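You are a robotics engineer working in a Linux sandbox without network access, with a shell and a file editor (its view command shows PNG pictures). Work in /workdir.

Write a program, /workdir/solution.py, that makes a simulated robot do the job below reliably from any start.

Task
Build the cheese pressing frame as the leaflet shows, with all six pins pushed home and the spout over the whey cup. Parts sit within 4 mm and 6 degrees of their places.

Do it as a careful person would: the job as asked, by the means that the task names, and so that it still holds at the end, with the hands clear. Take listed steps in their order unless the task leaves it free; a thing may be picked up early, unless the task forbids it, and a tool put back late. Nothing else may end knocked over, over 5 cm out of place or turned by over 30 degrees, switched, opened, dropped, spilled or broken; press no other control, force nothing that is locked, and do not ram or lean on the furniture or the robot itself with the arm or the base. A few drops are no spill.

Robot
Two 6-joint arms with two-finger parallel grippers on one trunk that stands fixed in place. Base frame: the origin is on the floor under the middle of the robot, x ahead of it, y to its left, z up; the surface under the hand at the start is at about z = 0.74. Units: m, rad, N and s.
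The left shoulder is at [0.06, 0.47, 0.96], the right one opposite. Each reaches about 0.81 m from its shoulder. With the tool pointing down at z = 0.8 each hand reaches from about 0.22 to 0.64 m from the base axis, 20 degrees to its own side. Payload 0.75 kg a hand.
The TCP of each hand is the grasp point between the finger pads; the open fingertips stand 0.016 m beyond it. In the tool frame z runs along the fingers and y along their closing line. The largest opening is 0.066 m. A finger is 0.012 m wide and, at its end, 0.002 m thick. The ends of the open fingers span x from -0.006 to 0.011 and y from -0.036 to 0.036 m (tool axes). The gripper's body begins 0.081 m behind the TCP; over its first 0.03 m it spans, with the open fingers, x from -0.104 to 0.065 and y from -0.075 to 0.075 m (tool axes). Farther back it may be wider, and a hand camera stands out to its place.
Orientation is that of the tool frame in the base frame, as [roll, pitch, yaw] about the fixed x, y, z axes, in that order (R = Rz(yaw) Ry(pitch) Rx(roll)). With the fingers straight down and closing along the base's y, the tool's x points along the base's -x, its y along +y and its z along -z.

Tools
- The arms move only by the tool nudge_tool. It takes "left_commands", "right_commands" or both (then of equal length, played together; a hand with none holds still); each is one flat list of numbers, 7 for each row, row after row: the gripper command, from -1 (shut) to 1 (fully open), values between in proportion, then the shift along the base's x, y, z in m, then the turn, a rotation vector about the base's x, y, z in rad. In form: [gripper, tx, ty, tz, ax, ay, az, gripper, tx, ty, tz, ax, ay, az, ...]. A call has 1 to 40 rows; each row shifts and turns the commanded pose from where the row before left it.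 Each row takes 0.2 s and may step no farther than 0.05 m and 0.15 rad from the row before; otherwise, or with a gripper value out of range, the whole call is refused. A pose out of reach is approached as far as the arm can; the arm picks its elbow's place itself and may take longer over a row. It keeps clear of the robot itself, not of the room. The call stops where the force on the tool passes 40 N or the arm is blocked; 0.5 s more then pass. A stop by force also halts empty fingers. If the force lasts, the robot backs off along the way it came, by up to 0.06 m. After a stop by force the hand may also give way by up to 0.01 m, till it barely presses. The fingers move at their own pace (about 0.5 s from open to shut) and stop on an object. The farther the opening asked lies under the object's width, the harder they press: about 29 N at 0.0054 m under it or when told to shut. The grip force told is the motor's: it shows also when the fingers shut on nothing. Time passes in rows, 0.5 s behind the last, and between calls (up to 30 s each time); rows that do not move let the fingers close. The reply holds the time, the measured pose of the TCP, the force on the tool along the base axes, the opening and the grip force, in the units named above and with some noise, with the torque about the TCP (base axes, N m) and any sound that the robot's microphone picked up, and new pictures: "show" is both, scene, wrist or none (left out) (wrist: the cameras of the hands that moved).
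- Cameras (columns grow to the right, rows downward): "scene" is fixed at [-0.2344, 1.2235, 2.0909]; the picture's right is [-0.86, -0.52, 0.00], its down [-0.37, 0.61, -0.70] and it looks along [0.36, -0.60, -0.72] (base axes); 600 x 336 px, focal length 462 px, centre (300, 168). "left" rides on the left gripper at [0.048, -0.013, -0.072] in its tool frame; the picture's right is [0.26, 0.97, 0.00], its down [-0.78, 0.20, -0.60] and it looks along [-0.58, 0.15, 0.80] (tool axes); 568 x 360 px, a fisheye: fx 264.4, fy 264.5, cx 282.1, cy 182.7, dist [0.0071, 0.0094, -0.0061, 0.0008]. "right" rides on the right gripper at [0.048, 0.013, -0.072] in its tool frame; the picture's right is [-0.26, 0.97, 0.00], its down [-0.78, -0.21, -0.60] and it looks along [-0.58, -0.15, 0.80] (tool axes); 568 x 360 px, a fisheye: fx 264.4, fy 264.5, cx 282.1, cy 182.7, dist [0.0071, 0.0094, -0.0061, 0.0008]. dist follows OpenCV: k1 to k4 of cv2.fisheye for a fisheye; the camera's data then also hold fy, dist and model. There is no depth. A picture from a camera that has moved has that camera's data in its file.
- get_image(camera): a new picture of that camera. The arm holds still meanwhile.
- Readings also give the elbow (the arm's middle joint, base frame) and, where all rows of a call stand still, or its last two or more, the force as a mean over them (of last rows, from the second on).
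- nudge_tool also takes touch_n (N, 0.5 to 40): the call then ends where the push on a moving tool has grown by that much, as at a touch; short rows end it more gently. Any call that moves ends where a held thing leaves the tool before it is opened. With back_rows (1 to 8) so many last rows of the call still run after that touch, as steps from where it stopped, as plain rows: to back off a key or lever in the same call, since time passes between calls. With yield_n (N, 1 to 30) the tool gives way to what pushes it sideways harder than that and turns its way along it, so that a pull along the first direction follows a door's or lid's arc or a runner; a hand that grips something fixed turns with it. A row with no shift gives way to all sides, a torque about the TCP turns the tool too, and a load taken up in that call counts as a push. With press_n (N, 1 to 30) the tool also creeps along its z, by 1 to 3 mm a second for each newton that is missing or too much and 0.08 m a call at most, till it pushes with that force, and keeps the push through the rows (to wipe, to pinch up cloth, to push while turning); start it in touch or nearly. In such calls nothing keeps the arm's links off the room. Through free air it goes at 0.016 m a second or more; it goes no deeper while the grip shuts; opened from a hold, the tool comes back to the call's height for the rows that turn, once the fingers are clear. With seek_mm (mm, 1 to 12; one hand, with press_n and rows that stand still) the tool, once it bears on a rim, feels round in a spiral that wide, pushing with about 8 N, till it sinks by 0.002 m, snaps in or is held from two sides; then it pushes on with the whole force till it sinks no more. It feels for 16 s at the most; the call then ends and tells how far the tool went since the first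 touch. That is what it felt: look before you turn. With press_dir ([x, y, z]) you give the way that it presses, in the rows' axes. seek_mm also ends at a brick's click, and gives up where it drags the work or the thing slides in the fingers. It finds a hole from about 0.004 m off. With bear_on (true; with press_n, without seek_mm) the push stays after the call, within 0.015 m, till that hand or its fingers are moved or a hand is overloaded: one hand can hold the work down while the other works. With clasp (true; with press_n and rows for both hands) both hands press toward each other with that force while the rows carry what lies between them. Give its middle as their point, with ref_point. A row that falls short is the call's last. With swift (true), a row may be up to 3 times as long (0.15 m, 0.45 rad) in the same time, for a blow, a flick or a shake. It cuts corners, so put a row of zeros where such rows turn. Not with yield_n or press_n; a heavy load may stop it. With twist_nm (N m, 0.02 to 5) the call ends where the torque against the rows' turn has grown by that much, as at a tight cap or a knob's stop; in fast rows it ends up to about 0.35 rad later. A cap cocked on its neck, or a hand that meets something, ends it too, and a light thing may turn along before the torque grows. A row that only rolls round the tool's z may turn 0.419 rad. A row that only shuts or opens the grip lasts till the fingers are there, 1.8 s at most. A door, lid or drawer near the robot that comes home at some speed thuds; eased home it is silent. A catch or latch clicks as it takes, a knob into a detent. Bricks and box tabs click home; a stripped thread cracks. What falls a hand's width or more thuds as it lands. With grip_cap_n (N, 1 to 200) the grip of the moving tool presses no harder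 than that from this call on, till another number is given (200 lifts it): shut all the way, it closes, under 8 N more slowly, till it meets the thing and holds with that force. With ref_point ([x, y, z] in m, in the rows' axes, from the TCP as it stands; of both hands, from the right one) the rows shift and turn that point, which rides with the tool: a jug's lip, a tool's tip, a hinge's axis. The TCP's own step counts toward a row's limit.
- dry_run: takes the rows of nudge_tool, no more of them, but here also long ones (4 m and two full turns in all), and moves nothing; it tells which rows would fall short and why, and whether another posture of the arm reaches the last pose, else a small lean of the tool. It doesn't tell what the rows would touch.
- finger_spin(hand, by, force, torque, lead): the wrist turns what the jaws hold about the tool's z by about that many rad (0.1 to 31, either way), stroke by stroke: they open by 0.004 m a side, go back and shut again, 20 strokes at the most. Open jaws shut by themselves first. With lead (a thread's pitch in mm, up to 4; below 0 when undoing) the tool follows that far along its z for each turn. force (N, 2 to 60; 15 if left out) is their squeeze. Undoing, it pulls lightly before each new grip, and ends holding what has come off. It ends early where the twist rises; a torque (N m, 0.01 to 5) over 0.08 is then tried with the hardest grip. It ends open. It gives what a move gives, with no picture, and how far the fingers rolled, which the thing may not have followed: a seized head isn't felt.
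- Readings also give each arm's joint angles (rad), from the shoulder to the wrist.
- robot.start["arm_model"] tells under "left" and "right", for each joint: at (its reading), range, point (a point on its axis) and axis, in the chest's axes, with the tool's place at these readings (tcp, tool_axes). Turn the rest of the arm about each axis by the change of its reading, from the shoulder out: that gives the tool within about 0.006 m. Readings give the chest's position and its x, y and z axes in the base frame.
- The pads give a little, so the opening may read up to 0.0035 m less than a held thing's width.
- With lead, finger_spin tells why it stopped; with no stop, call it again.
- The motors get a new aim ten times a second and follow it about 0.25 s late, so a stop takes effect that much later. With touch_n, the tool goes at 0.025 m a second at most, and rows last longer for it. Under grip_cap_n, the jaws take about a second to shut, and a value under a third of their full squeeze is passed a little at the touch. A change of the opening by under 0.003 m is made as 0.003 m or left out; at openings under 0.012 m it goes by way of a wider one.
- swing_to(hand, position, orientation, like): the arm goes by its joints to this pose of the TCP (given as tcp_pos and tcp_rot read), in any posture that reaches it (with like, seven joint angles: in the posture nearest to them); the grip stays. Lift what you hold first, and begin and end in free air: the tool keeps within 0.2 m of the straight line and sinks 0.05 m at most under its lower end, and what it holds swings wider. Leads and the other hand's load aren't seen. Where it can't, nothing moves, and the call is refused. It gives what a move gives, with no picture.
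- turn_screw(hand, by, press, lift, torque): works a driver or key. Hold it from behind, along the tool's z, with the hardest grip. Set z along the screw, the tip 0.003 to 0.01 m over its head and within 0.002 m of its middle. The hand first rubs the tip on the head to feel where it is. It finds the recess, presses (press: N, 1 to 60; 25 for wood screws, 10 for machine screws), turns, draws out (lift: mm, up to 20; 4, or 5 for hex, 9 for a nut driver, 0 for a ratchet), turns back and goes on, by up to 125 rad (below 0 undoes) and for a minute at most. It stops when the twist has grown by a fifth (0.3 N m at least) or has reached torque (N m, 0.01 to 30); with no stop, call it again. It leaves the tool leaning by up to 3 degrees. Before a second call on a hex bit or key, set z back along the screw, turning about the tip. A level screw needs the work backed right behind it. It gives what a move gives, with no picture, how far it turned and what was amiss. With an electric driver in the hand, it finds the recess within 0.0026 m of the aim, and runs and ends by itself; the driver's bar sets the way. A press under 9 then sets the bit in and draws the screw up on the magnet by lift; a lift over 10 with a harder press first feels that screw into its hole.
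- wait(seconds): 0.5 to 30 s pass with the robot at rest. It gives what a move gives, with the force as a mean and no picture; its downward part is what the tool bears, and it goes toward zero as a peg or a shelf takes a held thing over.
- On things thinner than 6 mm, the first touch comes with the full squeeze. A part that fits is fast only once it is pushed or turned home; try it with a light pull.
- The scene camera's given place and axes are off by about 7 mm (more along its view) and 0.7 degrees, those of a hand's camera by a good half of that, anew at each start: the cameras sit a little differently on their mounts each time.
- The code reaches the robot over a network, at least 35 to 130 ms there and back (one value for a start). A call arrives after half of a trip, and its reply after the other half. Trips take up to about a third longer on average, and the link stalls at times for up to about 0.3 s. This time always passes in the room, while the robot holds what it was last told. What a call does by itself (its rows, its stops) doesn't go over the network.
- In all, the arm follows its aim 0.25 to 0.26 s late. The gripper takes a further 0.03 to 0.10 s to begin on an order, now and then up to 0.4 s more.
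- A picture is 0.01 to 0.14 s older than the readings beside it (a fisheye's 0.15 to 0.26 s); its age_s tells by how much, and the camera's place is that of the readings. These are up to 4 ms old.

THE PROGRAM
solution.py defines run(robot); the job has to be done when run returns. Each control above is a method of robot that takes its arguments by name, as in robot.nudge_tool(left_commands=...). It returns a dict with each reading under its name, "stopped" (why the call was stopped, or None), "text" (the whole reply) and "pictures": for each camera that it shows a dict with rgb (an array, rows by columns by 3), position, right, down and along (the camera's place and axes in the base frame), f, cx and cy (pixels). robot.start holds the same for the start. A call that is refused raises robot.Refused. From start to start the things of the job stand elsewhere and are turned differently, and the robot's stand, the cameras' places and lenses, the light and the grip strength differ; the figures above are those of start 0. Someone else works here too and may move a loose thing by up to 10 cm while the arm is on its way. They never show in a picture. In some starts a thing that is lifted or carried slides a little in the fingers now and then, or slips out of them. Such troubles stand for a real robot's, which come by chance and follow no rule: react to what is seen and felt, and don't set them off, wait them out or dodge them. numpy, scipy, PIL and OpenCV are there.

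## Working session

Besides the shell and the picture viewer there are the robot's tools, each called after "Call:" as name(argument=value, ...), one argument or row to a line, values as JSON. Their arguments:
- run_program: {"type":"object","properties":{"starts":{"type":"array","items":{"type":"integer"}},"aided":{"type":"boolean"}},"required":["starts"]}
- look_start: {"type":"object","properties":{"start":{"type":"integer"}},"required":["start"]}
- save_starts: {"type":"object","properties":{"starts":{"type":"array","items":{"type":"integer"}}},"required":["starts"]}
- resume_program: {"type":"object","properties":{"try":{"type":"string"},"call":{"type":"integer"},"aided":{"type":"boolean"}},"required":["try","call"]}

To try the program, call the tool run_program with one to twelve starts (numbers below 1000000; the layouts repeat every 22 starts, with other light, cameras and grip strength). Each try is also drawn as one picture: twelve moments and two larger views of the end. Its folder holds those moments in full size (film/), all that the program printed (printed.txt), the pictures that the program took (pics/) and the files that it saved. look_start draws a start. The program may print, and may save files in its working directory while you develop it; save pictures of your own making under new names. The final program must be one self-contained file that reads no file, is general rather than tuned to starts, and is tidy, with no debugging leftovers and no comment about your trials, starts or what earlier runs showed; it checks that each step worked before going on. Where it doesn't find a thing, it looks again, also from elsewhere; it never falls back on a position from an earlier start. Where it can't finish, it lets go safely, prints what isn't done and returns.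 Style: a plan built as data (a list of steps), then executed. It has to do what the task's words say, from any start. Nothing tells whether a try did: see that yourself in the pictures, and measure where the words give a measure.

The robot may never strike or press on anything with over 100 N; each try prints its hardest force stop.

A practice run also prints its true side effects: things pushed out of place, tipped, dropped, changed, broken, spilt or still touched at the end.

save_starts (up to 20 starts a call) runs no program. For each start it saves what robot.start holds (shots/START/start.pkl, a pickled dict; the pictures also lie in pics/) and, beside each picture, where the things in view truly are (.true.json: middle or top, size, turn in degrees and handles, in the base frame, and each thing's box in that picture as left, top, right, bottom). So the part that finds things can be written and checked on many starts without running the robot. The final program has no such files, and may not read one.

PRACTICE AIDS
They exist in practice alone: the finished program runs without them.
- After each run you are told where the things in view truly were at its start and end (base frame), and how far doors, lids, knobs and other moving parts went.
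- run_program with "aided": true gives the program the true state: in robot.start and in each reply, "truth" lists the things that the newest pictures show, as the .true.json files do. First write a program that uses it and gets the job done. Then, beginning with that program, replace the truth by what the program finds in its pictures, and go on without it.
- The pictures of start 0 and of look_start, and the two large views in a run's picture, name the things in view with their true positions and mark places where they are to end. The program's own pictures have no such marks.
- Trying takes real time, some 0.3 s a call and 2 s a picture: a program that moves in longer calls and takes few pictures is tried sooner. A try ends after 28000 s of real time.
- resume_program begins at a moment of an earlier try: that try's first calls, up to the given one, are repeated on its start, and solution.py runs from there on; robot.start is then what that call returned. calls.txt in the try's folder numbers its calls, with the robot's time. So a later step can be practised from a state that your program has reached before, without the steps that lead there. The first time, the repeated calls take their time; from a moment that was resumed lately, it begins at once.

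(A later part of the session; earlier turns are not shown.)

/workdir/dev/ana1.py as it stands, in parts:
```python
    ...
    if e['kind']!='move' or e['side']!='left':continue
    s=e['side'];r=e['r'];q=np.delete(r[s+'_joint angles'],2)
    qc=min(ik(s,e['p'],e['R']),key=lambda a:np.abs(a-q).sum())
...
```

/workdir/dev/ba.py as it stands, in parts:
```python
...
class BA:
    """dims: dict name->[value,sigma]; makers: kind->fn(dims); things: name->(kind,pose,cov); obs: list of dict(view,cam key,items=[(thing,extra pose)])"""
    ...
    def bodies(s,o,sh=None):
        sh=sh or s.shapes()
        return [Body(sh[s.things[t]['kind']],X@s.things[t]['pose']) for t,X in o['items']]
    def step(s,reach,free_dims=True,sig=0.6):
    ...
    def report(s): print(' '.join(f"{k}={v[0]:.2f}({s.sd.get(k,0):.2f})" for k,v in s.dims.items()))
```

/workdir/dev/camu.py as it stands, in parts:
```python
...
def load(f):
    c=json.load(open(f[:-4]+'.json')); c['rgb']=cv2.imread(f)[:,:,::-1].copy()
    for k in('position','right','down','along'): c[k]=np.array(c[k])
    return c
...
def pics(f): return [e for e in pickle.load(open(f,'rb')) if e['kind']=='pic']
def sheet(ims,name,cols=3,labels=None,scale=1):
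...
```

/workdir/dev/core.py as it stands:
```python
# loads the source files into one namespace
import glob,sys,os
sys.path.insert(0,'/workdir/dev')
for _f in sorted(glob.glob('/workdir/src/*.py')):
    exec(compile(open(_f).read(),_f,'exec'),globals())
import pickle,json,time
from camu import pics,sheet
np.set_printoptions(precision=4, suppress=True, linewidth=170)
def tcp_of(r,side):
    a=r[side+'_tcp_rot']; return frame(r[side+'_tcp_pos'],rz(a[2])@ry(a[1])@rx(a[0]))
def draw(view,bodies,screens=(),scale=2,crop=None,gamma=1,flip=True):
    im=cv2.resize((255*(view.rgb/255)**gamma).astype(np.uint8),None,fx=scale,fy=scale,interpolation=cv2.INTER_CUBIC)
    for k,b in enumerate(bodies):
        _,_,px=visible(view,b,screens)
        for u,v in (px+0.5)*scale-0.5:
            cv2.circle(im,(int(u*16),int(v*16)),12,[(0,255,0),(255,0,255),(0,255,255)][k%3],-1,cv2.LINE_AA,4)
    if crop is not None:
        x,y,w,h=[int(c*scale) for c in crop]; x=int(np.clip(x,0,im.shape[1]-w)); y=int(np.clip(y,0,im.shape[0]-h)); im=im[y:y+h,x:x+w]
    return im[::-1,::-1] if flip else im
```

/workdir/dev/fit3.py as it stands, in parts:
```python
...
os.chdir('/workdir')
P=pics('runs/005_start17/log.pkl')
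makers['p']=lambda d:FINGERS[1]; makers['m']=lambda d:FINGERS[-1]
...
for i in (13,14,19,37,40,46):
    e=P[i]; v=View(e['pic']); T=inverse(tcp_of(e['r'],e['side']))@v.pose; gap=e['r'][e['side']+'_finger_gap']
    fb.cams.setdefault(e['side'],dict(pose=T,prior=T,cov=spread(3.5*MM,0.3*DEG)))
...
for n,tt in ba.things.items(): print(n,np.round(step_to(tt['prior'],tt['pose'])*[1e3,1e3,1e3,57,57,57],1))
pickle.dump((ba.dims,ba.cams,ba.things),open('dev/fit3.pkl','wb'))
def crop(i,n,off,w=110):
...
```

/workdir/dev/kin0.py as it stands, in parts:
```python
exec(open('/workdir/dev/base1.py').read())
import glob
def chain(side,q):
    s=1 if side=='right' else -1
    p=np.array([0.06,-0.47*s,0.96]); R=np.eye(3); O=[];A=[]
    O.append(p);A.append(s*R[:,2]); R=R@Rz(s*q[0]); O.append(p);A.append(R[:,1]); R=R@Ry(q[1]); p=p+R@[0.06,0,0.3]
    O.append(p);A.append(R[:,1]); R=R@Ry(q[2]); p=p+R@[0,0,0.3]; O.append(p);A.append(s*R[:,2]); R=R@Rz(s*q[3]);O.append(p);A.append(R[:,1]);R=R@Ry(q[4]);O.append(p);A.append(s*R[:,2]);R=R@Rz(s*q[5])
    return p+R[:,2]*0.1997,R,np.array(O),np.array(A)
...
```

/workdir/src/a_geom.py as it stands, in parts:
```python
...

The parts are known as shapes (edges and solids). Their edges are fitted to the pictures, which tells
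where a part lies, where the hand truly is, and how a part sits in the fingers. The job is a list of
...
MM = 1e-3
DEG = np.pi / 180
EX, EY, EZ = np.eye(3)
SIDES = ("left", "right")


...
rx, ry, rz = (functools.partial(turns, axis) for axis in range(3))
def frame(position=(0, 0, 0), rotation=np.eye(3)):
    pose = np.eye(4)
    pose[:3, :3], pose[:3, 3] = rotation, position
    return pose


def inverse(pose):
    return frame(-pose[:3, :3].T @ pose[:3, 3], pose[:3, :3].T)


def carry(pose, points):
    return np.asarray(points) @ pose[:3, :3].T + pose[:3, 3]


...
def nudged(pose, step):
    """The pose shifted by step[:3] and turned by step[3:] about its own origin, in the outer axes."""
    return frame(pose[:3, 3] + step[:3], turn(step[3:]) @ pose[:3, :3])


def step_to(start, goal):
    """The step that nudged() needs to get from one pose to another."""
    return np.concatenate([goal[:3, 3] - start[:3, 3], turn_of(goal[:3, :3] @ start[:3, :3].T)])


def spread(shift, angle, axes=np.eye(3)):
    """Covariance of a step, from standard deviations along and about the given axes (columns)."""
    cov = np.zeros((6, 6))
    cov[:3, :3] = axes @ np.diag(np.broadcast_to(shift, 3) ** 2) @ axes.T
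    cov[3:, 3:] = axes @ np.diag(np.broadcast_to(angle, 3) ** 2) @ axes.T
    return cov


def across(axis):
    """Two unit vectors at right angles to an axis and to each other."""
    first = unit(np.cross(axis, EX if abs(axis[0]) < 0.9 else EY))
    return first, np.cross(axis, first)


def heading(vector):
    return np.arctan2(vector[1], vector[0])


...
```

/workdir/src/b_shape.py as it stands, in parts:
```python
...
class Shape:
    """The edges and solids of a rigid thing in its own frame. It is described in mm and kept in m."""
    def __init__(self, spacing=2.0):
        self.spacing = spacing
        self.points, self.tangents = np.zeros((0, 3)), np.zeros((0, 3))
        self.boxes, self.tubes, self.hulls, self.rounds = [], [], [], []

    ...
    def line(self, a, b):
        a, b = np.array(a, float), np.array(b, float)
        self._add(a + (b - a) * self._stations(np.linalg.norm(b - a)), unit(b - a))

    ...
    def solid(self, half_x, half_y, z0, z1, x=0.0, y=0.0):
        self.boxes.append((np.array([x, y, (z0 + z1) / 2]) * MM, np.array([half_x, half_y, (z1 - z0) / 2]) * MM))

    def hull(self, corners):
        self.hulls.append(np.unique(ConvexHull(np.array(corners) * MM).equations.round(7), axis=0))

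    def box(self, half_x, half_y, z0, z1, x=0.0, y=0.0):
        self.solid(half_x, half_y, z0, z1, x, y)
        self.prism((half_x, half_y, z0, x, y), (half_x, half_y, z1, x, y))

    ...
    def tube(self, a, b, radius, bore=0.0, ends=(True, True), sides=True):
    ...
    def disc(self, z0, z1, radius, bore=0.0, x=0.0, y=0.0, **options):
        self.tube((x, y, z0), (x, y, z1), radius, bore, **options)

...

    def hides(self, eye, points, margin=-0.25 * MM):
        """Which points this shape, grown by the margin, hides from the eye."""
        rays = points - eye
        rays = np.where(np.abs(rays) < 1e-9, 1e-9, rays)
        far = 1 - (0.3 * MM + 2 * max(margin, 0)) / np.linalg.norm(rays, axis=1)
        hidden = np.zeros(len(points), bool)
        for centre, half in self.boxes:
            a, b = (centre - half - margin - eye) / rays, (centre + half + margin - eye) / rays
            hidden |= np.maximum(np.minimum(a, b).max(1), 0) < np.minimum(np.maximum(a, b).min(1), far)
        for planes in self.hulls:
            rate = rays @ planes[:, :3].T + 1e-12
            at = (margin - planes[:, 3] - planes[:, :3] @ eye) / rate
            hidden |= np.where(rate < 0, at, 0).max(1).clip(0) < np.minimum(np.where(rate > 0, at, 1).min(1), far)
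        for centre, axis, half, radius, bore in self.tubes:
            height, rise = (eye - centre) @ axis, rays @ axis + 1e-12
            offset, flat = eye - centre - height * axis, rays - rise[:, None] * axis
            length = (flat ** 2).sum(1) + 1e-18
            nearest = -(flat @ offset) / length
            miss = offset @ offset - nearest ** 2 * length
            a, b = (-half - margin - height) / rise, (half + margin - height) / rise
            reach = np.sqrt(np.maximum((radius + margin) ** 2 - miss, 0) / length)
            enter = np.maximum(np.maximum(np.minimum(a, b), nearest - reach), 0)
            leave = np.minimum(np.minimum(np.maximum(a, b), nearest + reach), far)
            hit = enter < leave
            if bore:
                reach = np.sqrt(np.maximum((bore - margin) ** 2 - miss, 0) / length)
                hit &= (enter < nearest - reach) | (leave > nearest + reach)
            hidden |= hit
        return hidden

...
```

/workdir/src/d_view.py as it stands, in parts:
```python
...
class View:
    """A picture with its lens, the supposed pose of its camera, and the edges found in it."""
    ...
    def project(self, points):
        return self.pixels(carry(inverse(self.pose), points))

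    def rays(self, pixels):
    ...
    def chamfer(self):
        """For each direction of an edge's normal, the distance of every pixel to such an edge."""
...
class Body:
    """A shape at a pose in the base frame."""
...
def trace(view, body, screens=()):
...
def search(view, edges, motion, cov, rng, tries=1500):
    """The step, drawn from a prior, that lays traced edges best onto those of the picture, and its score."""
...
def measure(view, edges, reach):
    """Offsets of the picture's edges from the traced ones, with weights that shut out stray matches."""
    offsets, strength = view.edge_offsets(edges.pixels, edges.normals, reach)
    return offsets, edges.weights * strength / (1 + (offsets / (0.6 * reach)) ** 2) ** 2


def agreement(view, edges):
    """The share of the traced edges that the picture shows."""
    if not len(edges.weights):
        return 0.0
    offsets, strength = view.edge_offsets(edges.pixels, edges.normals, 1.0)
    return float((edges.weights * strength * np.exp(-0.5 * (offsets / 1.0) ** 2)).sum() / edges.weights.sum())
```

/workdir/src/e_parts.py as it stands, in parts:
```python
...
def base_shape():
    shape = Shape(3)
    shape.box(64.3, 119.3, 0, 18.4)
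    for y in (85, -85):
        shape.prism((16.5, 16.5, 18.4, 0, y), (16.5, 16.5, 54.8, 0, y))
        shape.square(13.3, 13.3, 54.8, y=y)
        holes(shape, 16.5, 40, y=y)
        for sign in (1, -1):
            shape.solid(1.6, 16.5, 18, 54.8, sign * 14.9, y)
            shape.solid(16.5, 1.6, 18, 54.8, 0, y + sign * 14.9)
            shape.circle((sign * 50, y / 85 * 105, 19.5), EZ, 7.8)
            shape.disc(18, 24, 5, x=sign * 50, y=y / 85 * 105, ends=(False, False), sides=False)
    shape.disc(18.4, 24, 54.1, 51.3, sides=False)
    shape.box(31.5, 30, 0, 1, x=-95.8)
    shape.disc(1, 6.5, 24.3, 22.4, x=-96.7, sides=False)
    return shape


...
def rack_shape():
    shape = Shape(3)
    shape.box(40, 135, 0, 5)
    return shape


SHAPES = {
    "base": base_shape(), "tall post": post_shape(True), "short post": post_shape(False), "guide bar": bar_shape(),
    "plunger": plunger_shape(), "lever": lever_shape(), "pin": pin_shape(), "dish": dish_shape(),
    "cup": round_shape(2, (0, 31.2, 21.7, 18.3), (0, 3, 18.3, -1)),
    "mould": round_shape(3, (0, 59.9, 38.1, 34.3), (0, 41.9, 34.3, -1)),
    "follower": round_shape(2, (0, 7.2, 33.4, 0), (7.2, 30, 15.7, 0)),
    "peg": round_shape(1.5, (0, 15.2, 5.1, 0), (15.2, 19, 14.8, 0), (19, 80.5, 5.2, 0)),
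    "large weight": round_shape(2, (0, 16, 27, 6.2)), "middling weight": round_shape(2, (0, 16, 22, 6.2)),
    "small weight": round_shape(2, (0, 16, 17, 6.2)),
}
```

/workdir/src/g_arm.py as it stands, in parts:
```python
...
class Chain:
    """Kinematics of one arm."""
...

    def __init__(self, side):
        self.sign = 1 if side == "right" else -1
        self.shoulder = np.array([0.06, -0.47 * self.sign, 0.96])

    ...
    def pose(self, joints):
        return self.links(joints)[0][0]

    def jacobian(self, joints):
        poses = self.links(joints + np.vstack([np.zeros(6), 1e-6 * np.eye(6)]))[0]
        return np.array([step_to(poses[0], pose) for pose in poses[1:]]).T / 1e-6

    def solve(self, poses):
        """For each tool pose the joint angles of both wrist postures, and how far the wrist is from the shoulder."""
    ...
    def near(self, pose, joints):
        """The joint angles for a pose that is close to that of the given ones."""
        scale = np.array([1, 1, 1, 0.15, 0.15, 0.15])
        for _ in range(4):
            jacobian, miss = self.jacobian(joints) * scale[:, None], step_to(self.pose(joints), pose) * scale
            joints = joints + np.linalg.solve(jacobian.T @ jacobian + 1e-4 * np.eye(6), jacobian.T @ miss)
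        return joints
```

View /workdir/v/a.png

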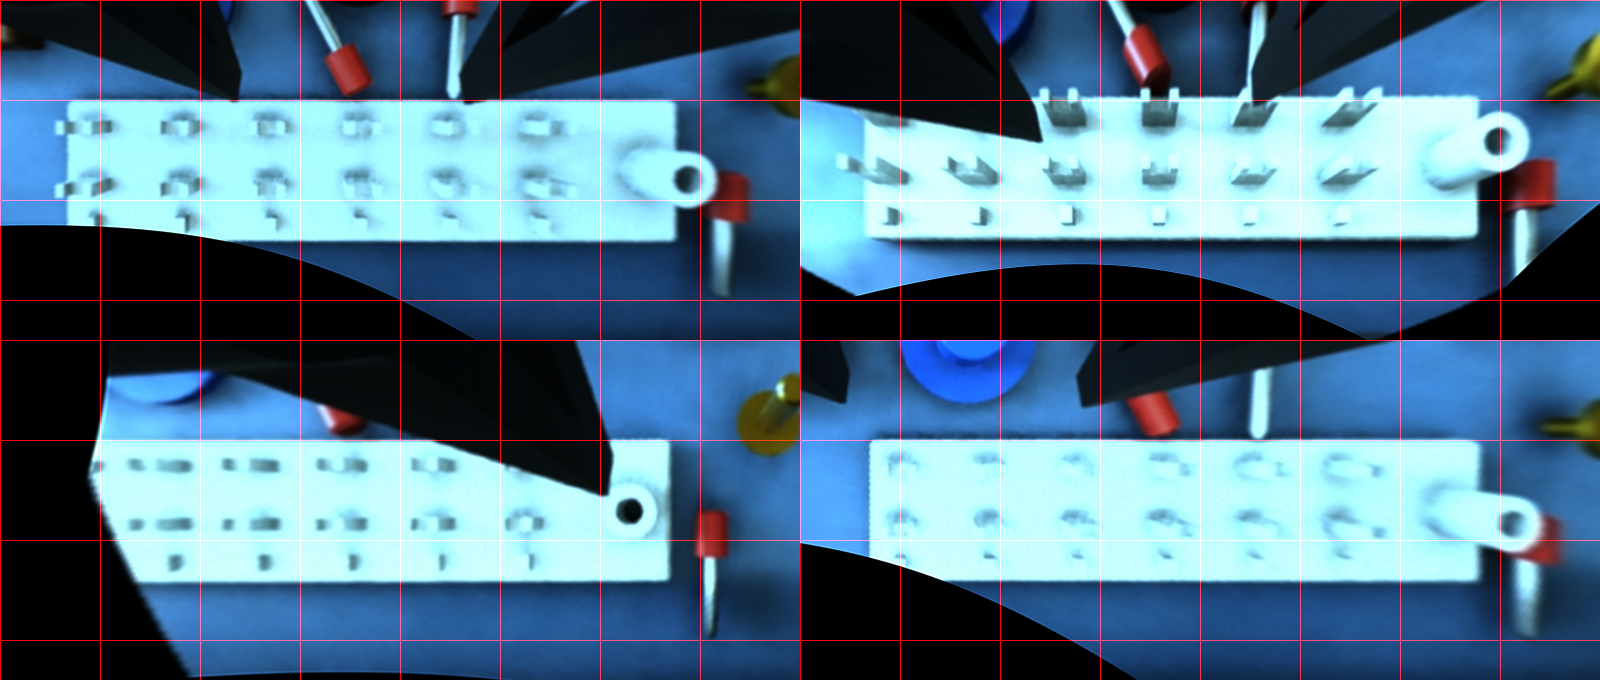

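View /workdir/v/b.png

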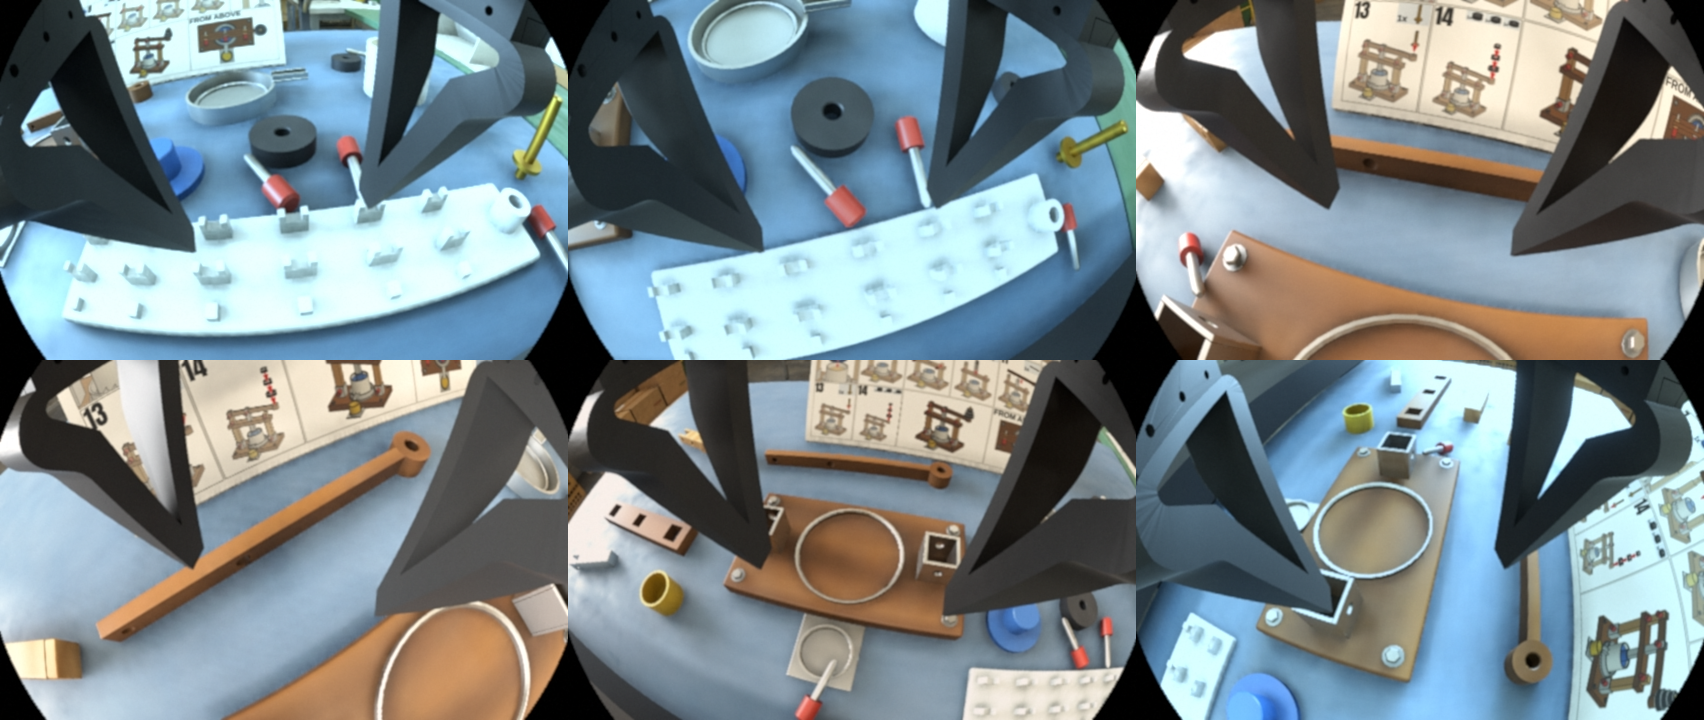

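```bash
cd /workdir; cat > /tmp/a.py <<'E'
import sys; sys.path.insert(0,'/workdir/dev')
from ba import *
d,c,t=pickle.load(open('dev/fit3.pkl','rb'))
P=pics('runs/005_start17/log.pkl')
dims=dict(hx=[35,2],hy=[150,3],t=[6,3],by=[-130,3],bz=[32,6],br=[13,2],bb=[6,1],x1=[21.5,3],x2=[-8.5,3],y0=[134,4],pitch=[44,1],cz=[22,6],cw=[9,2])
def rack(d):
    s=Shape(2); s.box(d['hx'],d['hy'],0,d['t']); s.disc(d['t'],d['bz'],d['br'],d['bb'],y=d['by'],ends=(False,True))
    for k in range(6):
        for x in('x1','x2'): s.box(2.5,d['cw'],d['t'],d['cz'],d[x],d['y0']-k*d['pitch'])
    return s
ba=BA(dims,dict(rack=rack,p=lambda d:FINGERS[1],m=lambda d:FINGERS[-1]))
T=frame([0.2548,-0.2355,0.74]); ba.things['rack']=dict(kind='rack',pose=T,prior=T,cov=spread(np.array([3,3,.1])*MM,np.array([.05,.05,1])*DEG))
for i in (40,41,42,43,44,45,46,47,48,34,35):
    v=View(P[i]['pic']); v.pose=c[i]['pose']; v.free[v.smooth.sum(2)<170]=0; v.free=cv2.erode(v.free,np.ones((3,3)))
    ba.cams[i]=dict(pose=v.pose.copy(),prior=v.pose.copy(),cov=spread(.2*MM,.05*DEG)); ba.obs.append(dict(view=v,cam=i,items=[('rack',np.eye(4))]))
for r in (6,5,4,4,3,3,2,2,1.5): ba.step(r)
ba.report(); print(ba.things['rack']['pose'])
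for o in ba.obs: o['view'].pose=ba.cams[o['cam']]['pose']
sheet([draw(o['view'],ba.bodies(o),scale=1.5,gamma=2) for o in [ba.obs[i] for i in(6,7,8,4)]],'v/a.png',2)
# leaflet: rays
def tri(obs):
    A=np.zeros((3,3));b=np.zeros(3)
    for i,(u,w) in obs:
        v=View(P[i]['pic']); v.pose=c[i]['pose']; r=v.rays([[567-u,359-w]])[0]; M=np.eye(3)-np.outer(r,r); A+=M; b+=M@v.pose[:3,3]
    return np.linalg.solve(A,b)
print('bl',tri([(25,(1333-1136,108)),(0,(806-568,441-360))]))
E
python /tmp/a.py
```

```text
hx=34.94(0.03) hy=150.44(0.11) t=5.59(0.15) by=-131.25(0.17) bz=29.42(0.19) br=10.61(0.10) bb=7.77(0.14) x1=22.21(0.04) x2=-6.95(0.04) y0=134.22(0.11) pitch=43.31(0.04) cz=20.97(0.15) cw=6.13(0.03)
[[ 1.     -0.0001 -0.0008  0.2551]
 [ 0.0001  1.      0.0016 -0.2349]
 [ 0.0008 -0.0016  1.      0.7404]
 [ 0.      0.      0.      1.    ]]
bl [0.5733 0.1652 0.7454]
```

View /workdir/v/a.png

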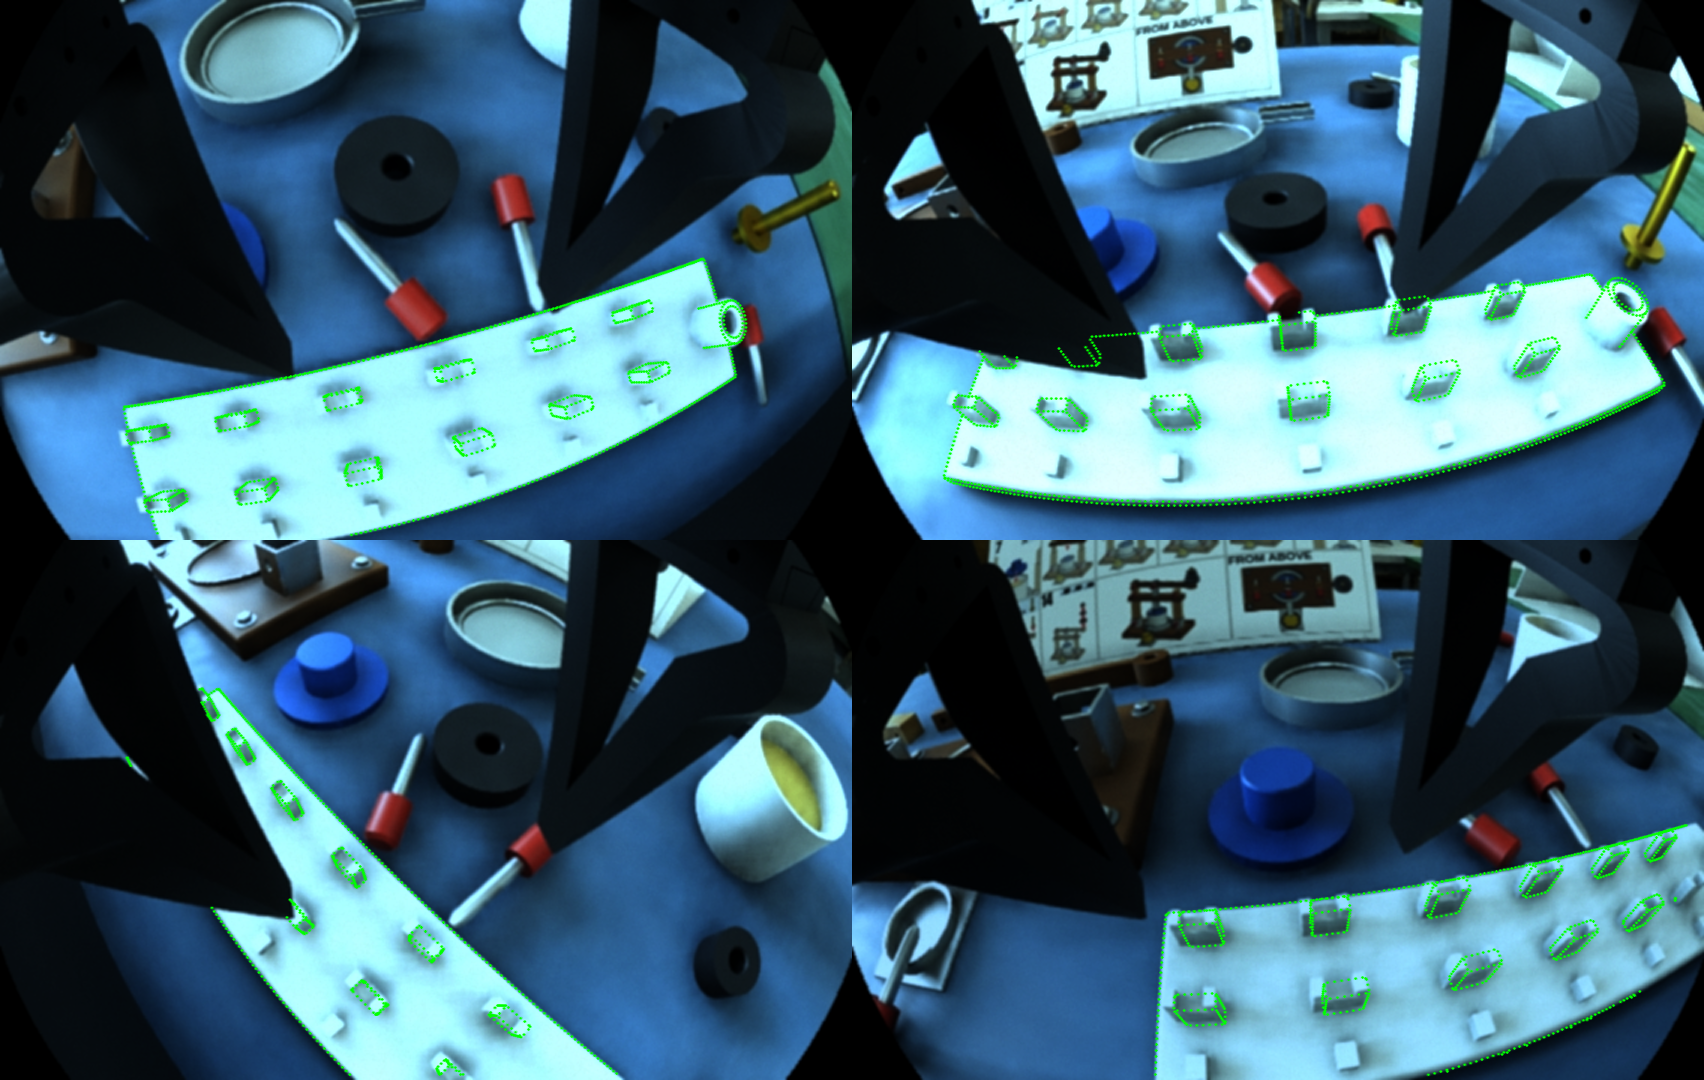

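```bash
cd /workdir; git init -q 2>/dev/null; mv src/g_arm.py src/f_arm.py
python - <<'E'
import re
p='src/b_shape.py'; s=open(p).read()
s=s.replace('''    def hides(self, eye''','''    @functools.cached_property
    def skeleton(self):
        """Points on all edges, and along two sides of every round part."""
        return np.vstack([self.edges(np.array(eye))[0] for eye in ((0.3, 0.2, 5.0), (0.2, 5.0, 0.3), (5.0, 0.3, 0.2))][:1]
                         + [self.edges(np.array(eye))[0][len(self.points):] for eye in ((0.2, 5.0, 0.3), (5.0, 0.3, 0.2))])

    @functools.cached_property
    def ball(self):
        """Centre and radius of a ball round the whole shape."""
        centre = (self.skeleton.min(0) + self.skeleton.max(0)) / 2
        return centre, np.linalg.norm(self.skeleton - centre, axis=1).max() + 3 * MM

    def hides(self, eye''')
s=s.replace('''        return np.vstack([self.edges(np.array(eye))[0] for eye in ((0.3, 0.2, 5.0), (0.2, 5.0, 0.3), (5.0, 0.3, 0.2))][:1]
                         + [self.edges(np.array(eye))[0][len(self.points):] for eye in ((0.2, 5.0, 0.3), (5.0, 0.3, 0.2))])
''','''        outlines = [self.edges(eye)[0][len(self.points):] for eye in 5 * np.eye(3) + 0.1]
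        return np.vstack([self.points, self.corners] + outlines)
''')
s=s.replace('''        self.points, self.tangents = np.zeros((0, 3)), np.zeros((0, 3))
''','''        self.points, self.tangents, self.corners = np.zeros((0, 3)), np.zeros((0, 3)), np.zeros((0, 3))
''')
s=s.replace('''        self.boxes.append((np.array([x, y, (z0 + z1) / 2]) * MM, np.array([half_x, half_y, (z1 - z0) / 2]) * MM))
''','''        centre, half = np.array([x, y, (z0 + z1) / 2]) * MM, np.array([half_x, half_y, (z1 - z0) / 2]) * MM
        self.boxes.append((centre, half))
        self.corners = np.vstack([self.corners, centre + half * np.array(list(itertools.product((1, -1), repeat=3)))])
''')
s=s.replace('''.equations.round(7), axis=0))
''','''.equations.round(7), axis=0))
        self.corners = np.vstack([self.corners, np.array(corners) * MM])
''')
s=s.replace('"""Points on all edges, and along two sides of every round part."""','"""Points on all edges and corners, and along the sides of the round parts."""')
open(p,'w').write(s)
p='src/e_parts.py'; s=open(p).read()
s=s.replace('''    shape = Shape(3)
    shape.box(40, 135, 0, 5)
    return shape
''','''    shape = Shape(3)
    shape.box(34.9, 150.4, 0, 6)
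    shape.disc(6, 29.5, 11, 6, y=-131.2, ends=(False, True))
    for y in 134.2 - 43.3 * np.arange(6):
        for x, half_y, top in ((22.2, 7, 27), (-7, 7, 27), (-26, 3, 16)):
            shape.solid(2.5, half_y, 6, top, x, y)
    return shape
''')
s=s.replace('''"base": base_shape(), ''','''"base": base_shape(), "pin rest": rack_shape(),
    ''')
open(p,'w').write(s)
p='src/f_arm.py'; s=open(p).read()
s=s.replace('''    def __init__(self, side):
        self.sign = 1 if side == "right" else -1
        self.shoulder = np.array([0.06, -0.47 * self.sign, 0.96])''','''    def __init__(self, side, chest):
        self.sign = 1 if side == "right" else -1
        self.shoulder = np.array([0.06, -0.47 * self.sign, 0]) + chest''')
open(p,'w').write(s)
p='src/a_geom.py'; s=open(p).read()
s=s.replace('''def across(axis):''','''def leverage(origin, point):
    """Turns a step about the origin into the same motion told as a step about the point."""
    matrix = np.eye(6)
    matrix[:3, 3:] = np.cross(np.eye(3), point - origin).T
    return matrix


def both(rotation):
    """A rotation that acts on the shift and on the turn of a step."""
    return np.kron(np.eye(2), rotation)


def across(axis):''')
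s=s.replace('''SIDES = ("left", "right")''','''SIDES = ("left", "right")
TABLE = 0.74''')
open(p,'w').write(s)
E
cat > src/c_hand.py <<'E'


# ---------------------------------------------------------------- the hand

@functools.lru_cache(maxsize=64)
def _finger_shape(half_gap):
    shape = Shape(1.5)
    for sign in (1, -1):
        def at(x, y, z):
            return x, sign * (half_gap + y), z

        shape.line(at(-1.6, 0, 16), at(-18.3, 4.55, -31))
        shape.line(at(-1.6, 0, 16), at(8.1, 0, 16))
        shape.line(at(8.1, 2.5, 16), at(17.8, 22.3, -31))
        tip = [at(x, y, 16) for x in (-1.6, 8.1) for y in (0, 2.5)]
        neck = [at(x, y, -42) for x in (-22.2, 20.3) for y in (5.6, 26.9)]
        back = [at(x, y, z) for x, z in ((-29, -50), (-29, -58), (-21, -81), (21, -81)) for y in (6, 28)]
        shape.hull(tip + neck)
        shape.hull(neck + back)
        shape.tube(at(16, 5.8, -52.5), at(16, 29, -52.5), 12.5, ends=(False, False), sides=False)
    return shape


def finger_shape(gap):
    """Both fingers in the tool's frame."""
    return _finger_shape(round(gap / MM * 5) / 10)


def palm_shape():
    """The gripper's body, its camera and its bracket in the tool's frame."""
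    shape = Shape()
    shape.solid(24, 75, -105, -78)
    shape.solid(14, 32, -95, -66, x=53)
    shape.solid(45, 30, -150, -95, x=20)
    shape.hull([(x, y, z) for x, z in ((-40, -95), (-113, -100), (-127, -120), (-110, -148), (-40, -148)) for y in (-27, 27)])
    shape.solid(35, 31, -232, -105, x=-5)
    return shape


PALM = palm_shape()
E
cat >> src/d_view.py <<'E'


@dataclass
class Fit:
    """How a body's edges fit a picture: the step to the best pose, and what the picture says about such steps."""
    step: np.ndarray
    information: np.ndarray
    pull: np.ndarray
    agreement: float
    extent: float


def in_the_way(view, body, bodies):
    """Those bodies that may stand between the camera and this one."""
    def cone(one):
        centre, radius = one.shape.ball
        ray = carry(one.pose, centre) - view.pose[:3, 3]
        length = np.linalg.norm(ray)
        return ray / length, np.arcsin(radius / length) if radius < length else np.pi, length - radius, length + radius

    ray, angle, _, far = cone(body)
    cones = [(other, *cone(other)) for other in bodies if other is not body]
    return [other for other, way, wide, near, _ in cones if near < far and np.arccos(np.clip(way @ ray, -1, 1)) < angle + wide]


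def fit(view, body, prior, bodies, rng, doubt=None):
    """Fits a body whose pose has the given covariance. The search for it spans the doubt, if that is given."""
    screens = in_the_way(view, body, bodies)
    edges = trace(view, body, screens)
    if edges.weights.sum() < 4:
        return None
    doubt = prior if doubt is None else doubt
    motion = edges.motion(carry(body.pose, edges.points), body.pose[:3, 3])
    blur = np.sqrt(np.einsum("nia,ab,nib->", motion, doubt, motion) / len(motion))
    step = search(view, edges, motion, doubt, rng, 3000 if blur > 15 else 1200)[0] if blur > 1.2 else np.zeros(6)
    precision = np.linalg.inv(prior)
    for reach in (2.5, 2.0, 1.5, 1.2, 1.2):
        pose = nudged(body.pose, step)
        edges = trace(view, Body(body.shape, pose), screens)
        if edges.weights.sum() < 4:
            return None
        offsets, weights = measure(view, edges, reach)
        slopes = np.einsum("ni,nia->na", edges.normals, edges.motion(carry(pose, edges.points), pose[:3, 3]))
        weighted = slopes.T * weights / 0.9 ** 2
        information, pull = weighted @ slopes, weighted @ (offsets + slopes @ step)
        step = np.linalg.solve(information + precision, pull)
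    return Fit(step, information, pull, agreement(view, edges), edges.weights.sum())
E
cat > src/g_belief.py <<'E'


# ---------------------------------------------------------------- what is known

@dataclass(eq=False)
class Thing:
    """A part. Its pose is in the base frame, or in the tool's frame while a hand holds it."""
    kind: str
    pose: np.ndarray
    slot: slice
    holder: str = None
    fitted: bool = False
    sightings: int = 0

    @property
    def shape(self):
        return SHAPES[self.kind]


class Limb:
    """An arm's readings and the estimated errors that lie between them and the true poses."""

    OFFSETS = np.diag(np.array([0.02, 0.012, 0.015, 0.035, 0.035, 0.06]) ** 2)
    DRIFT = spread(1.3 * MM, 0.3 * DEG)
    MOUNT = spread(3.5 * MM, 0.35 * DEG)

    def __init__(self, side, start, claim):
        self.side, self.chain = side, Chain(side, np.array(start["chest position"]))
        self.offsets, self.drift = np.zeros(6), np.zeros(6)
        self.slots = claim(self.OFFSETS), claim(self.DRIFT), claim(self.MOUNT)
        self.joints, self.gap = self.read(start)
        self.nominal = inverse(self.chain.pose(self.joints)) @ View(start["pictures"][side]).pose
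        self.mount = self.nominal.copy()

    def read(self, reply):
        roll, pitch, yaw = reply[self.side + "_tcp_rot"]
        pose = frame(reply[self.side + "_tcp_pos"], rz(yaw) @ ry(pitch) @ rx(roll))
        return self.chain.near(pose, np.delete(reply[self.side + "_joint angles"], 2)), reply[self.side + "_finger_gap"]

    def tool(self, joints=None):
        """Where the tool truly is at these readings."""
        return nudged(self.chain.pose((self.joints if joints is None else joints) + self.offsets), self.drift)


class Belief:
    """An extended Kalman filter over the errors of both arms and the poses of all things."""

    FLOOR = spread(0.15 * MM, 0.15 * DEG)

    def __init__(self, start):
        self.cov = np.zeros((0, 0))
        self.limbs = {side: Limb(side, start, self._claim) for side in SIDES}
        self.things = []
        self.rng = np.random.default_rng(0)

    def _claim(self, cov):
        size = len(self.cov)
        self.cov = np.pad(self.cov, (0, 6))
        self.cov[size:, size:] = cov
        return slice(size, size + 6)

    def add(self, kind, pose, cov):
        self.things.append(Thing(kind, pose, self._claim(cov)))
        return self.things[-1]

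    def of_kind(self, kind):
        return [thing for thing in self.things if thing.kind == kind]

    def pose(self, thing):
        return self.limbs[thing.holder].tool() @ thing.pose if thing.holder else thing.pose

    def camera(self, side):
        return self.limbs[side].tool() @ self.limbs[side].mount

    def hand_bodies(self, side):
        limb = self.limbs[side]
        return [Body(finger_shape(limb.gap), limb.tool()), Body(PALM, limb.tool())]

    # Slopes tell how a pose (as a step in the base frame) depends on the whole state.

    def tool_slopes(self, side, point=None):
        limb = self.limbs[side]
        slopes = np.zeros((6, len(self.cov)))
        slopes[:, limb.slots[0]], slopes[:, limb.slots[1]] = limb.chain.jacobian(limb.joints + limb.offsets), np.eye(6)
        return slopes if point is None else leverage(limb.tool()[:3, 3], point) @ slopes

    def camera_slopes(self, side, point):
        limb, slopes = self.limbs[side], self.tool_slopes(side, point)
        slopes[:, limb.slots[2]] = leverage(self.camera(side)[:3, 3], point) @ both(limb.tool()[:3, :3])
        return slopes

    def slopes(self, thing, point=None):
        origin = self.pose(thing)[:3, 3]
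        slopes = self.tool_slopes(thing.holder, origin) if thing.holder else np.zeros((6, len(self.cov)))
        slopes[:, thing.slot] = both(self.limbs[thing.holder].tool()[:3, :3]) if thing.holder else np.eye(6)
        return slopes if point is None else leverage(origin, point) @ slopes

    def doubt(self, slopes):
        return slopes @ self.cov @ slopes.T + spread(0.02 * MM, 0.02 * DEG)

    def absorb(self, slopes, information, pull, floor=FLOOR):
        """Takes in a measurement of the step that the slopes describe, trusting it no better than the floor."""
        damping = np.linalg.inv(np.eye(6) + information @ floor)
        information, pull = damping @ information, damping @ pull
        link = self.cov @ slopes.T
        gain = link @ np.linalg.inv(np.eye(6) + information @ slopes @ link)
        change = gain @ pull
        self.cov = self.cov - gain @ information @ link.T
        self.cov = (self.cov + self.cov.T) / 2
        for limb in self.limbs.values():
            limb.offsets = limb.offsets + change[limb.slots[0]]
            limb.drift = limb.drift + change[limb.slots[1]]
            limb.mount = nudged(limb.mount, change[limb.slots[2]])
        for thing in self.things:
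            thing.pose = nudged(thing.pose, change[thing.slot])

    def restate(self, thing, pose, slopes, cov):
        """Gives a thing a new pose that hangs on the state by the slopes, with some doubt of its own."""
        rows = slopes @ self.cov
        self.cov[thing.slot, :], self.cov[:, thing.slot] = rows, rows.T
        self.cov[thing.slot, thing.slot] = rows @ slopes.T + cov
        thing.pose = pose

    def loosen(self, thing, cov):
        """Adds doubt, given in the base frame, to a thing's pose."""
        axes = both(self.limbs[thing.holder].tool()[:3, :3]) if thing.holder else np.eye(6)
        self.cov[thing.slot, thing.slot] += axes.T @ cov @ axes

    def move(self, side, joints, jolt=0.0):
        """New joint readings: the farther the arm has gone, the more of its drift is new."""
        limb = self.limbs[side]
        keep = np.exp(-np.linalg.norm(joints - limb.joints) / 0.5 - jolt)
        limb.joints, limb.drift, slot = joints, limb.drift * keep, limb.slots[1]
        self.cov[slot, :] *= keep
        self.cov[:, slot] *= keep
        self.cov[slot, slot] += (1 - keep ** 2) * limb.DRIFT

    def read(self, reply):
        for side, limb in self.limbs.items():
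            joints, limb.gap = limb.read(reply)
            self.move(side, joints)


class Shot:
    """A picture of a hand's camera, taken at the pose that the belief holds, and what can be learned from it."""

    def __init__(self, belief, side, picture):
        self.belief, self.side, self.view = belief, side, View(picture)
        limb = belief.limbs[side]
        belief.move(side, limb.chain.near(self.view.pose @ inverse(limb.nominal), limb.joints))
        self.open = self.view.free.copy()
        self._mask_fingers()

    def _mask_fingers(self):
        limb, view = self.belief.limbs[self.side], self.view
        view.pose = limb.mount
        grid = np.stack(np.meshgrid(np.arange(0.5, view.width, 2), np.arange(0.5, view.height, 2)), -1)
        eye = limb.mount[:3, 3]
        hidden = finger_shape(limb.gap).hides(eye, eye + 0.2 * view.rays(grid.reshape(-1, 2)), 0.6 * MM)
        hidden = cv2.resize(hidden.reshape(grid.shape[:2]).astype(np.uint8), (view.width, view.height))
        self.beyond = self.open & (1 - hidden)
        self.refresh()

    def refresh(self, thing=None):
        """Brings the view up to the belief. Only a thing in this hand can lie in front of the fingers."""
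        self.view.pose = self.belief.camera(self.side)
        self.view.free = self.open if thing is not None and thing.holder == self.side else self.beyond

    def screens(self, but=None):
        belief = self.belief
        other = SIDES[1 - SIDES.index(self.side)]
        return ([Body(thing.shape, belief.pose(thing)) for thing in belief.things if thing is not but]
                + belief.hand_bodies(other) + belief.hand_bodies(self.side)[:but is not None and but.holder == self.side])

    def calibrate(self):
        """Finds the camera's place on the hand from the edges of the fingers."""
        belief, limb = self.belief, self.belief.limbs[self.side]
        self.view.free = self.open
        origin = limb.tool()[:3, 3]
        slopes = belief.tool_slopes(self.side) - belief.camera_slopes(self.side, origin)
        found = fit(self.view, Body(finger_shape(limb.gap), limb.tool()), belief.doubt(slopes), [], belief.rng)
        if found and found.agreement > 0.4:
            belief.absorb(slopes, found.information, found.pull, spread(0.3 * MM, 0.4 * DEG))
        self._mask_fingers()
        return found

    def test(self, thing):
        """Fits a known thing without believing the result yet."""
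        belief, pose = self.belief, self.belief.pose(thing)
        self.refresh(thing)
        slopes = belief.slopes(thing) - belief.camera_slopes(self.side, pose[:3, 3])
        return fit(self.view, Body(thing.shape, pose), belief.doubt(slopes), self.screens(thing), belief.rng), slopes

    def accept(self, thing, found, slopes):
        self.belief.absorb(slopes, found.information, found.pull)
        thing.sightings += 1
        self.refresh()
E
cat > src/h_finder.py <<'E'


# ---------------------------------------------------------------- finding things on the table

LYING = np.array([[0, 0, 1.0], [1, 0, 0], [0, 1, 0]])
UPRIGHT = np.eye(3)


@dataclass(frozen=True)
class Rest:
    """A way in which a kind of thing lies on the table, and the turn after which it looks the same (0: any)."""
    kind: str
    rotation: tuple
    period: float

    @functools.cached_property
    def pose(self):
        rotation = np.reshape(self.rotation, (3, 3))
        points = SHAPES[self.kind].skeleton @ rotation.T
        middle = (points.min(0) + points.max(0)) / 2
        return frame([-middle[0], -middle[1], -points[:, 2].min()], rotation)

    def at(self, x, y, yaw, lift=0.0):
        return frame([x, y, TABLE + lift], rz(yaw)) @ self.pose

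    @functools.cached_property
    def stencil(self):
        """Some of the level edges that show from above: points, and the headings of the edges."""
        shape, eye = SHAPES[self.kind], carry(inverse(self.pose), [0.01, 0.02, 3.0])
        points, tangents = shape.edges(eye)
        keep = ~shape.hides(eye, points, 0.1 * MM) | ~shape.hides(eye, points + self.pose[2, :3] * 0.6 * MM)
        points, tangents = carry(self.pose, points), tangents @ self.pose[:3, :3].T
        keep &= (np.abs(tangents[:, 2]) < 0.4) & (points[:, 2] > 0.5 * MM) & (points[:, 2] < 0.07)
        points, tangents = points[keep], tangents[keep]
        headings = np.arctan2(tangents[:, 1], tangents[:, 0])
        features = np.column_stack([points, 0.01 * np.cos(2 * headings), 0.01 * np.sin(2 * headings)])
        chosen, apart = [], np.ones(len(points))
        for _ in range(min(48, len(points))):
            chosen.append(int(np.argmax(apart)))
            apart = np.minimum(apart, np.linalg.norm(features - features[chosen[-1]], axis=1))
        return points[chosen], headings[chosen]

    def yaws(self):
        reach = np.linalg.norm(self.stencil[0][:, :2], axis=1).max()
        count = max(1, int(self.period / min(0.006 / reach, 15 * DEG)))
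        return np.arange(count) * self.period / count


def rest(kind, rotation=UPRIGHT, period=0):
    return Rest(kind, tuple(np.ravel(rotation)), period * DEG)


RESTS = [
    rest("base", period=360), rest("pin rest", period=360), rest("guide bar", period=180), rest("lever", period=360),
    rest("tall post", LYING, 360), rest("short post", LYING, 360), rest("dish", period=360), rest("mould"),
    rest("plunger", LYING, 360), rest("follower"), rest("cup"), rest("large weight"), rest("middling weight"),
    rest("small weight"), rest("peg"), rest("pin", period=360),
]


class Overhead:
    """A view laid flat at a few levels, telling how near each cell is to an edge of each heading."""

    CELL, HEADINGS, BORDER = 3 * MM, 12, 56
    LEVELS = np.array([6, 12, 18, 27, 42, 58]) * MM

    def __init__(self, view, centre, half):
        self.view = view
        self.xs, self.ys = (np.arange(max(c - half, low), min(c + half, high), self.CELL)
                            for c, low, high in zip(centre, (0.1, -0.8), (0.95, 0.8)))
        self.grid = np.stack(np.meshgrid(self.xs, self.ys, [TABLE], indexing="ij"), -1)[:, :, 0]
        self.nearness = functools.lru_cache(maxsize=None)(self._nearness)

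    def _nearness(self, level):
        view = self.view
        pixels = view.project(self.grid + EZ * self.LEVELS[level])
        along_x, along_y = np.gradient(pixels, axis=(0, 1))
        rows = np.clip(np.rint(pixels[..., 1]).astype(int), 0, view.height - 1)
        columns = np.clip(np.rint(pixels[..., 0]).astype(int), 0, view.width - 1)
        area = np.abs(along_x[..., 0] * along_y[..., 1] - along_x[..., 1] * along_y[..., 0])
        maps = []
        for angle in np.arange(self.HEADINGS) * np.pi / self.HEADINGS:
            tangent = np.cos(angle) * along_x + np.sin(angle) * along_y
            bins = np.rint(np.arctan2(tangent[..., 0], -tangent[..., 1]) / np.pi * View.BINS).astype(int) % View.BINS
            width = np.maximum(0.8 * area / (np.linalg.norm(tangent, axis=-1) + 1e-9), 1.1)
            maps.append(np.exp(-0.5 * (view.chamfer()[bins, rows, columns] / width) ** 2))
        maps = np.array(maps, np.float32)
        maps = (maps - 0.5 * maps.mean(0)) * (view.free[rows, columns] > 0)
        return np.pad(maps, ((0, 0), (self.BORDER,) * 2, (self.BORDER,) * 2))

    def propose(self, rest, count):
        """The best few places for a stencil: score, x, y and yaw."""
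        points, headings = rest.stencil
        levels = np.abs(points[:, 2:] - self.LEVELS).argmin(1)
        rows, columns = self.grid.shape[:2]
        best, best_yaw = np.full((rows, columns), -1, np.float32), np.zeros((rows, columns))
        for yaw in rest.yaws():
            cells = np.rint(points @ rz(yaw)[:2].T / self.CELL).astype(int) + self.BORDER
            bins = np.rint((headings + yaw) / np.pi * self.HEADINGS).astype(int) % self.HEADINGS
            score = np.zeros((rows, columns), np.float32)
            for level, k, (i, j) in zip(levels, bins, cells):
                score += self.nearness(level)[k, i:i + rows, j:j + columns]
            best_yaw[score > best] = yaw
            np.maximum(best, score, out=best)
        places = []
        for _ in range(count):
            i, j = np.unravel_index(np.argmax(best), best.shape)
            places.append((best[i, j] / len(points), self.xs[i], self.ys[j], best_yaw[i, j]))
            best[max(i - 4, 0):i + 5, max(j - 4, 0):j + 5] = -1
        return places
E
cat > dev/offl.py <<'E'
from core import *
import re
os.chdir('/workdir')
FILES={int(re.search(r'start(\d+)',f)[1]):f for f in glob.glob('runs/009_start*/log.pkl')+glob.glob('runs/01[01]_start*/log.pkl')}
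NAMES={'spouted dish':'dish','knobbed pin':'pin','press lever':'lever','forked plunger':'plunger','weight peg':'peg','middling iron weight':'middling weight','baby cheese mould':'mould','small iron weight':'small weight','large iron weight':'large weight','blue follower':'follower','whey cup':'cup'}
def load(n):
    L=pickle.load(open(FILES[n],'rb')); P=[e for e in L if e['kind']=='pic']; T={}
    for p in [L[0]['start']]+P:
        for x in p['truth']: T[(NAMES.get(x['name'],x['name']),tuple(np.round(x['centre'],2)))]=x
    return L[0]['start'],P,[(k[0],np.array(x['centre']),x) for k,x in T.items()]
def middle(kind,pose):
    p=carry(pose,SHAPES[kind].skeleton); return (p.min(0)+p.max(0))/2
E
cat > dev/t.py <<'E'
from offl import *
for n in (22,23,24,25):
    st,P,T=load(n); b=Belief(st); print(n,st['chest position'])
    for e in P[:4]:
        b.read(e['r']); t=time.time(); s=Shot(b,e['side'],e['pic']); f=s.calibrate(); l=b.limbs[e['side']]
        print(e['side'],round(f.agreement,2),np.round(step_to(l.nominal,l.mount)*[1e3,1e3,1e3,57,57,57],1),round(time.time()-t,2),end=' ')
        t=time.time(); o=Overhead(s.view,s.view.pose[:2,3]+[0.08,0],0.36); print(np.round(o.propose(RESTS[0],2),3).tolist(),round(time.time()-t,2))
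E
python dev/t.py
```

```text
22 [0.0001, -0.0, 0.96]
left 0.85 [-1.   3.3  4.  -0.1  0.1 -0.2] 0.15 [[0.29, 0.523, 0.157, 3.161], [0.27, 0.466, 0.157, 6.204]] 0.21
right 0.89 [-3.9  2.5 -0.1 -0.  -0.  -0. ] 0.18 [[0.32, 0.517, 0.147, 3.122], [0.252, 0.466, 0.084, 5.928]] 0.2
left 0.94 [-1.   3.2  4.1 -0.1  0.1 -0.2] 0.14 [[0.594, 0.454, 0.167, 0.0], [0.498, 0.517, 0.167, 3.122]] 0.23
right 0.96 [-3.9  2.4 -0.1 -0.  -0.  -0. ] 0.13 [[0.287, 0.734, -0.02, 6.244], [0.281, 0.713, -0.023, 0.119]] 0.23
23 [0.0001, 0.0001, 0.9599]
left 0.93 [ 2.7  0.7 -2.  -0.1 -0.1  0.1] 0.13 [[0.46, 0.502, 0.049, 6.244], [0.423, 0.568, 0.049, 3.161]] 0.2
right 0.98 [ 2.  -0.1  8.  -0.1  0.1 -0. ] 0.16 [[0.415, 0.49, 0.024, 0.119], [0.357, 0.559, 0.033, 3.201]] 0.19
left 0.98 [ 2.7  0.7 -1.9 -0.1 -0.1  0.1] 0.13 [[0.438, 0.507, 0.049, 0.04], [0.323, 0.57, 0.049, 3.201]] 0.24
right 0.98 [ 2.  -0.1  8.  -0.1  0.1 -0.1] 0.13 [[0.318, 0.495, 0.026, 0.04], [0.278, 0.468, -0.145, 6.165]] 0.25
24 [0.0, 0.0002, 0.96]
left 0.81 [-3.3  2.4  2.6 -0.  -0.2  0.1] 0.13 [[0.27, 0.505, 0.209, 3.161], [0.265, 0.433, 0.206, 0.04]] 0.17
right 0.96 [ 4.9  1.8 -6.   0.1 -0.1  0.1] 0.15 [[0.271, 0.451, -0.079, 4.268], [0.25, 0.508, -0.07, 5.69]] 0.19
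left 0.94 [-3.2  2.5  2.7 -0.  -0.3  0.2] 0.13 [[0.629, 0.444, 0.197, 0.04], [0.519, 0.507, 0.2, 3.201]] 0.23
right 0.97 [ 5.   1.9 -5.9  0.2 -0.2  0.1] 0.13 [[0.24, 0.795, 0.104, 3.043], [0.236, 0.717, 0.086, 6.204]] 0.26
25 [0.0001, 0.0002, 0.96]
left 0.85 [ 3.2  2.3 -4.8  0.   0.  -0.1] 0.15 [[0.373, 0.517, 0.123, 3.201], [0.36, 0.454, 0.12, 0.04]] 0.19
right 0.89 [ 1.1 -2.1 -3.8  0.  -0.2 -0.1] 0.14 [[0.367, 0.448, 0.105, 0.0], [0.366, 0.511, 0.105, 3.161]] 0.18
left 0.97 [ 3.2  2.3 -4.8  0.  -0.  -0.1] 0.13 [[0.549, 0.451, 0.111, 0.04], [0.449, 0.514, 0.114, 3.201]] 0.22
right 0.97 [ 1.3 -2.2 -3.8 -0.  -0.3 -0.1] 0.12 [[0.286, 0.595, -0.076, 4.465], [0.264, 0.445, -0.052, 4.663]] 0.23
```

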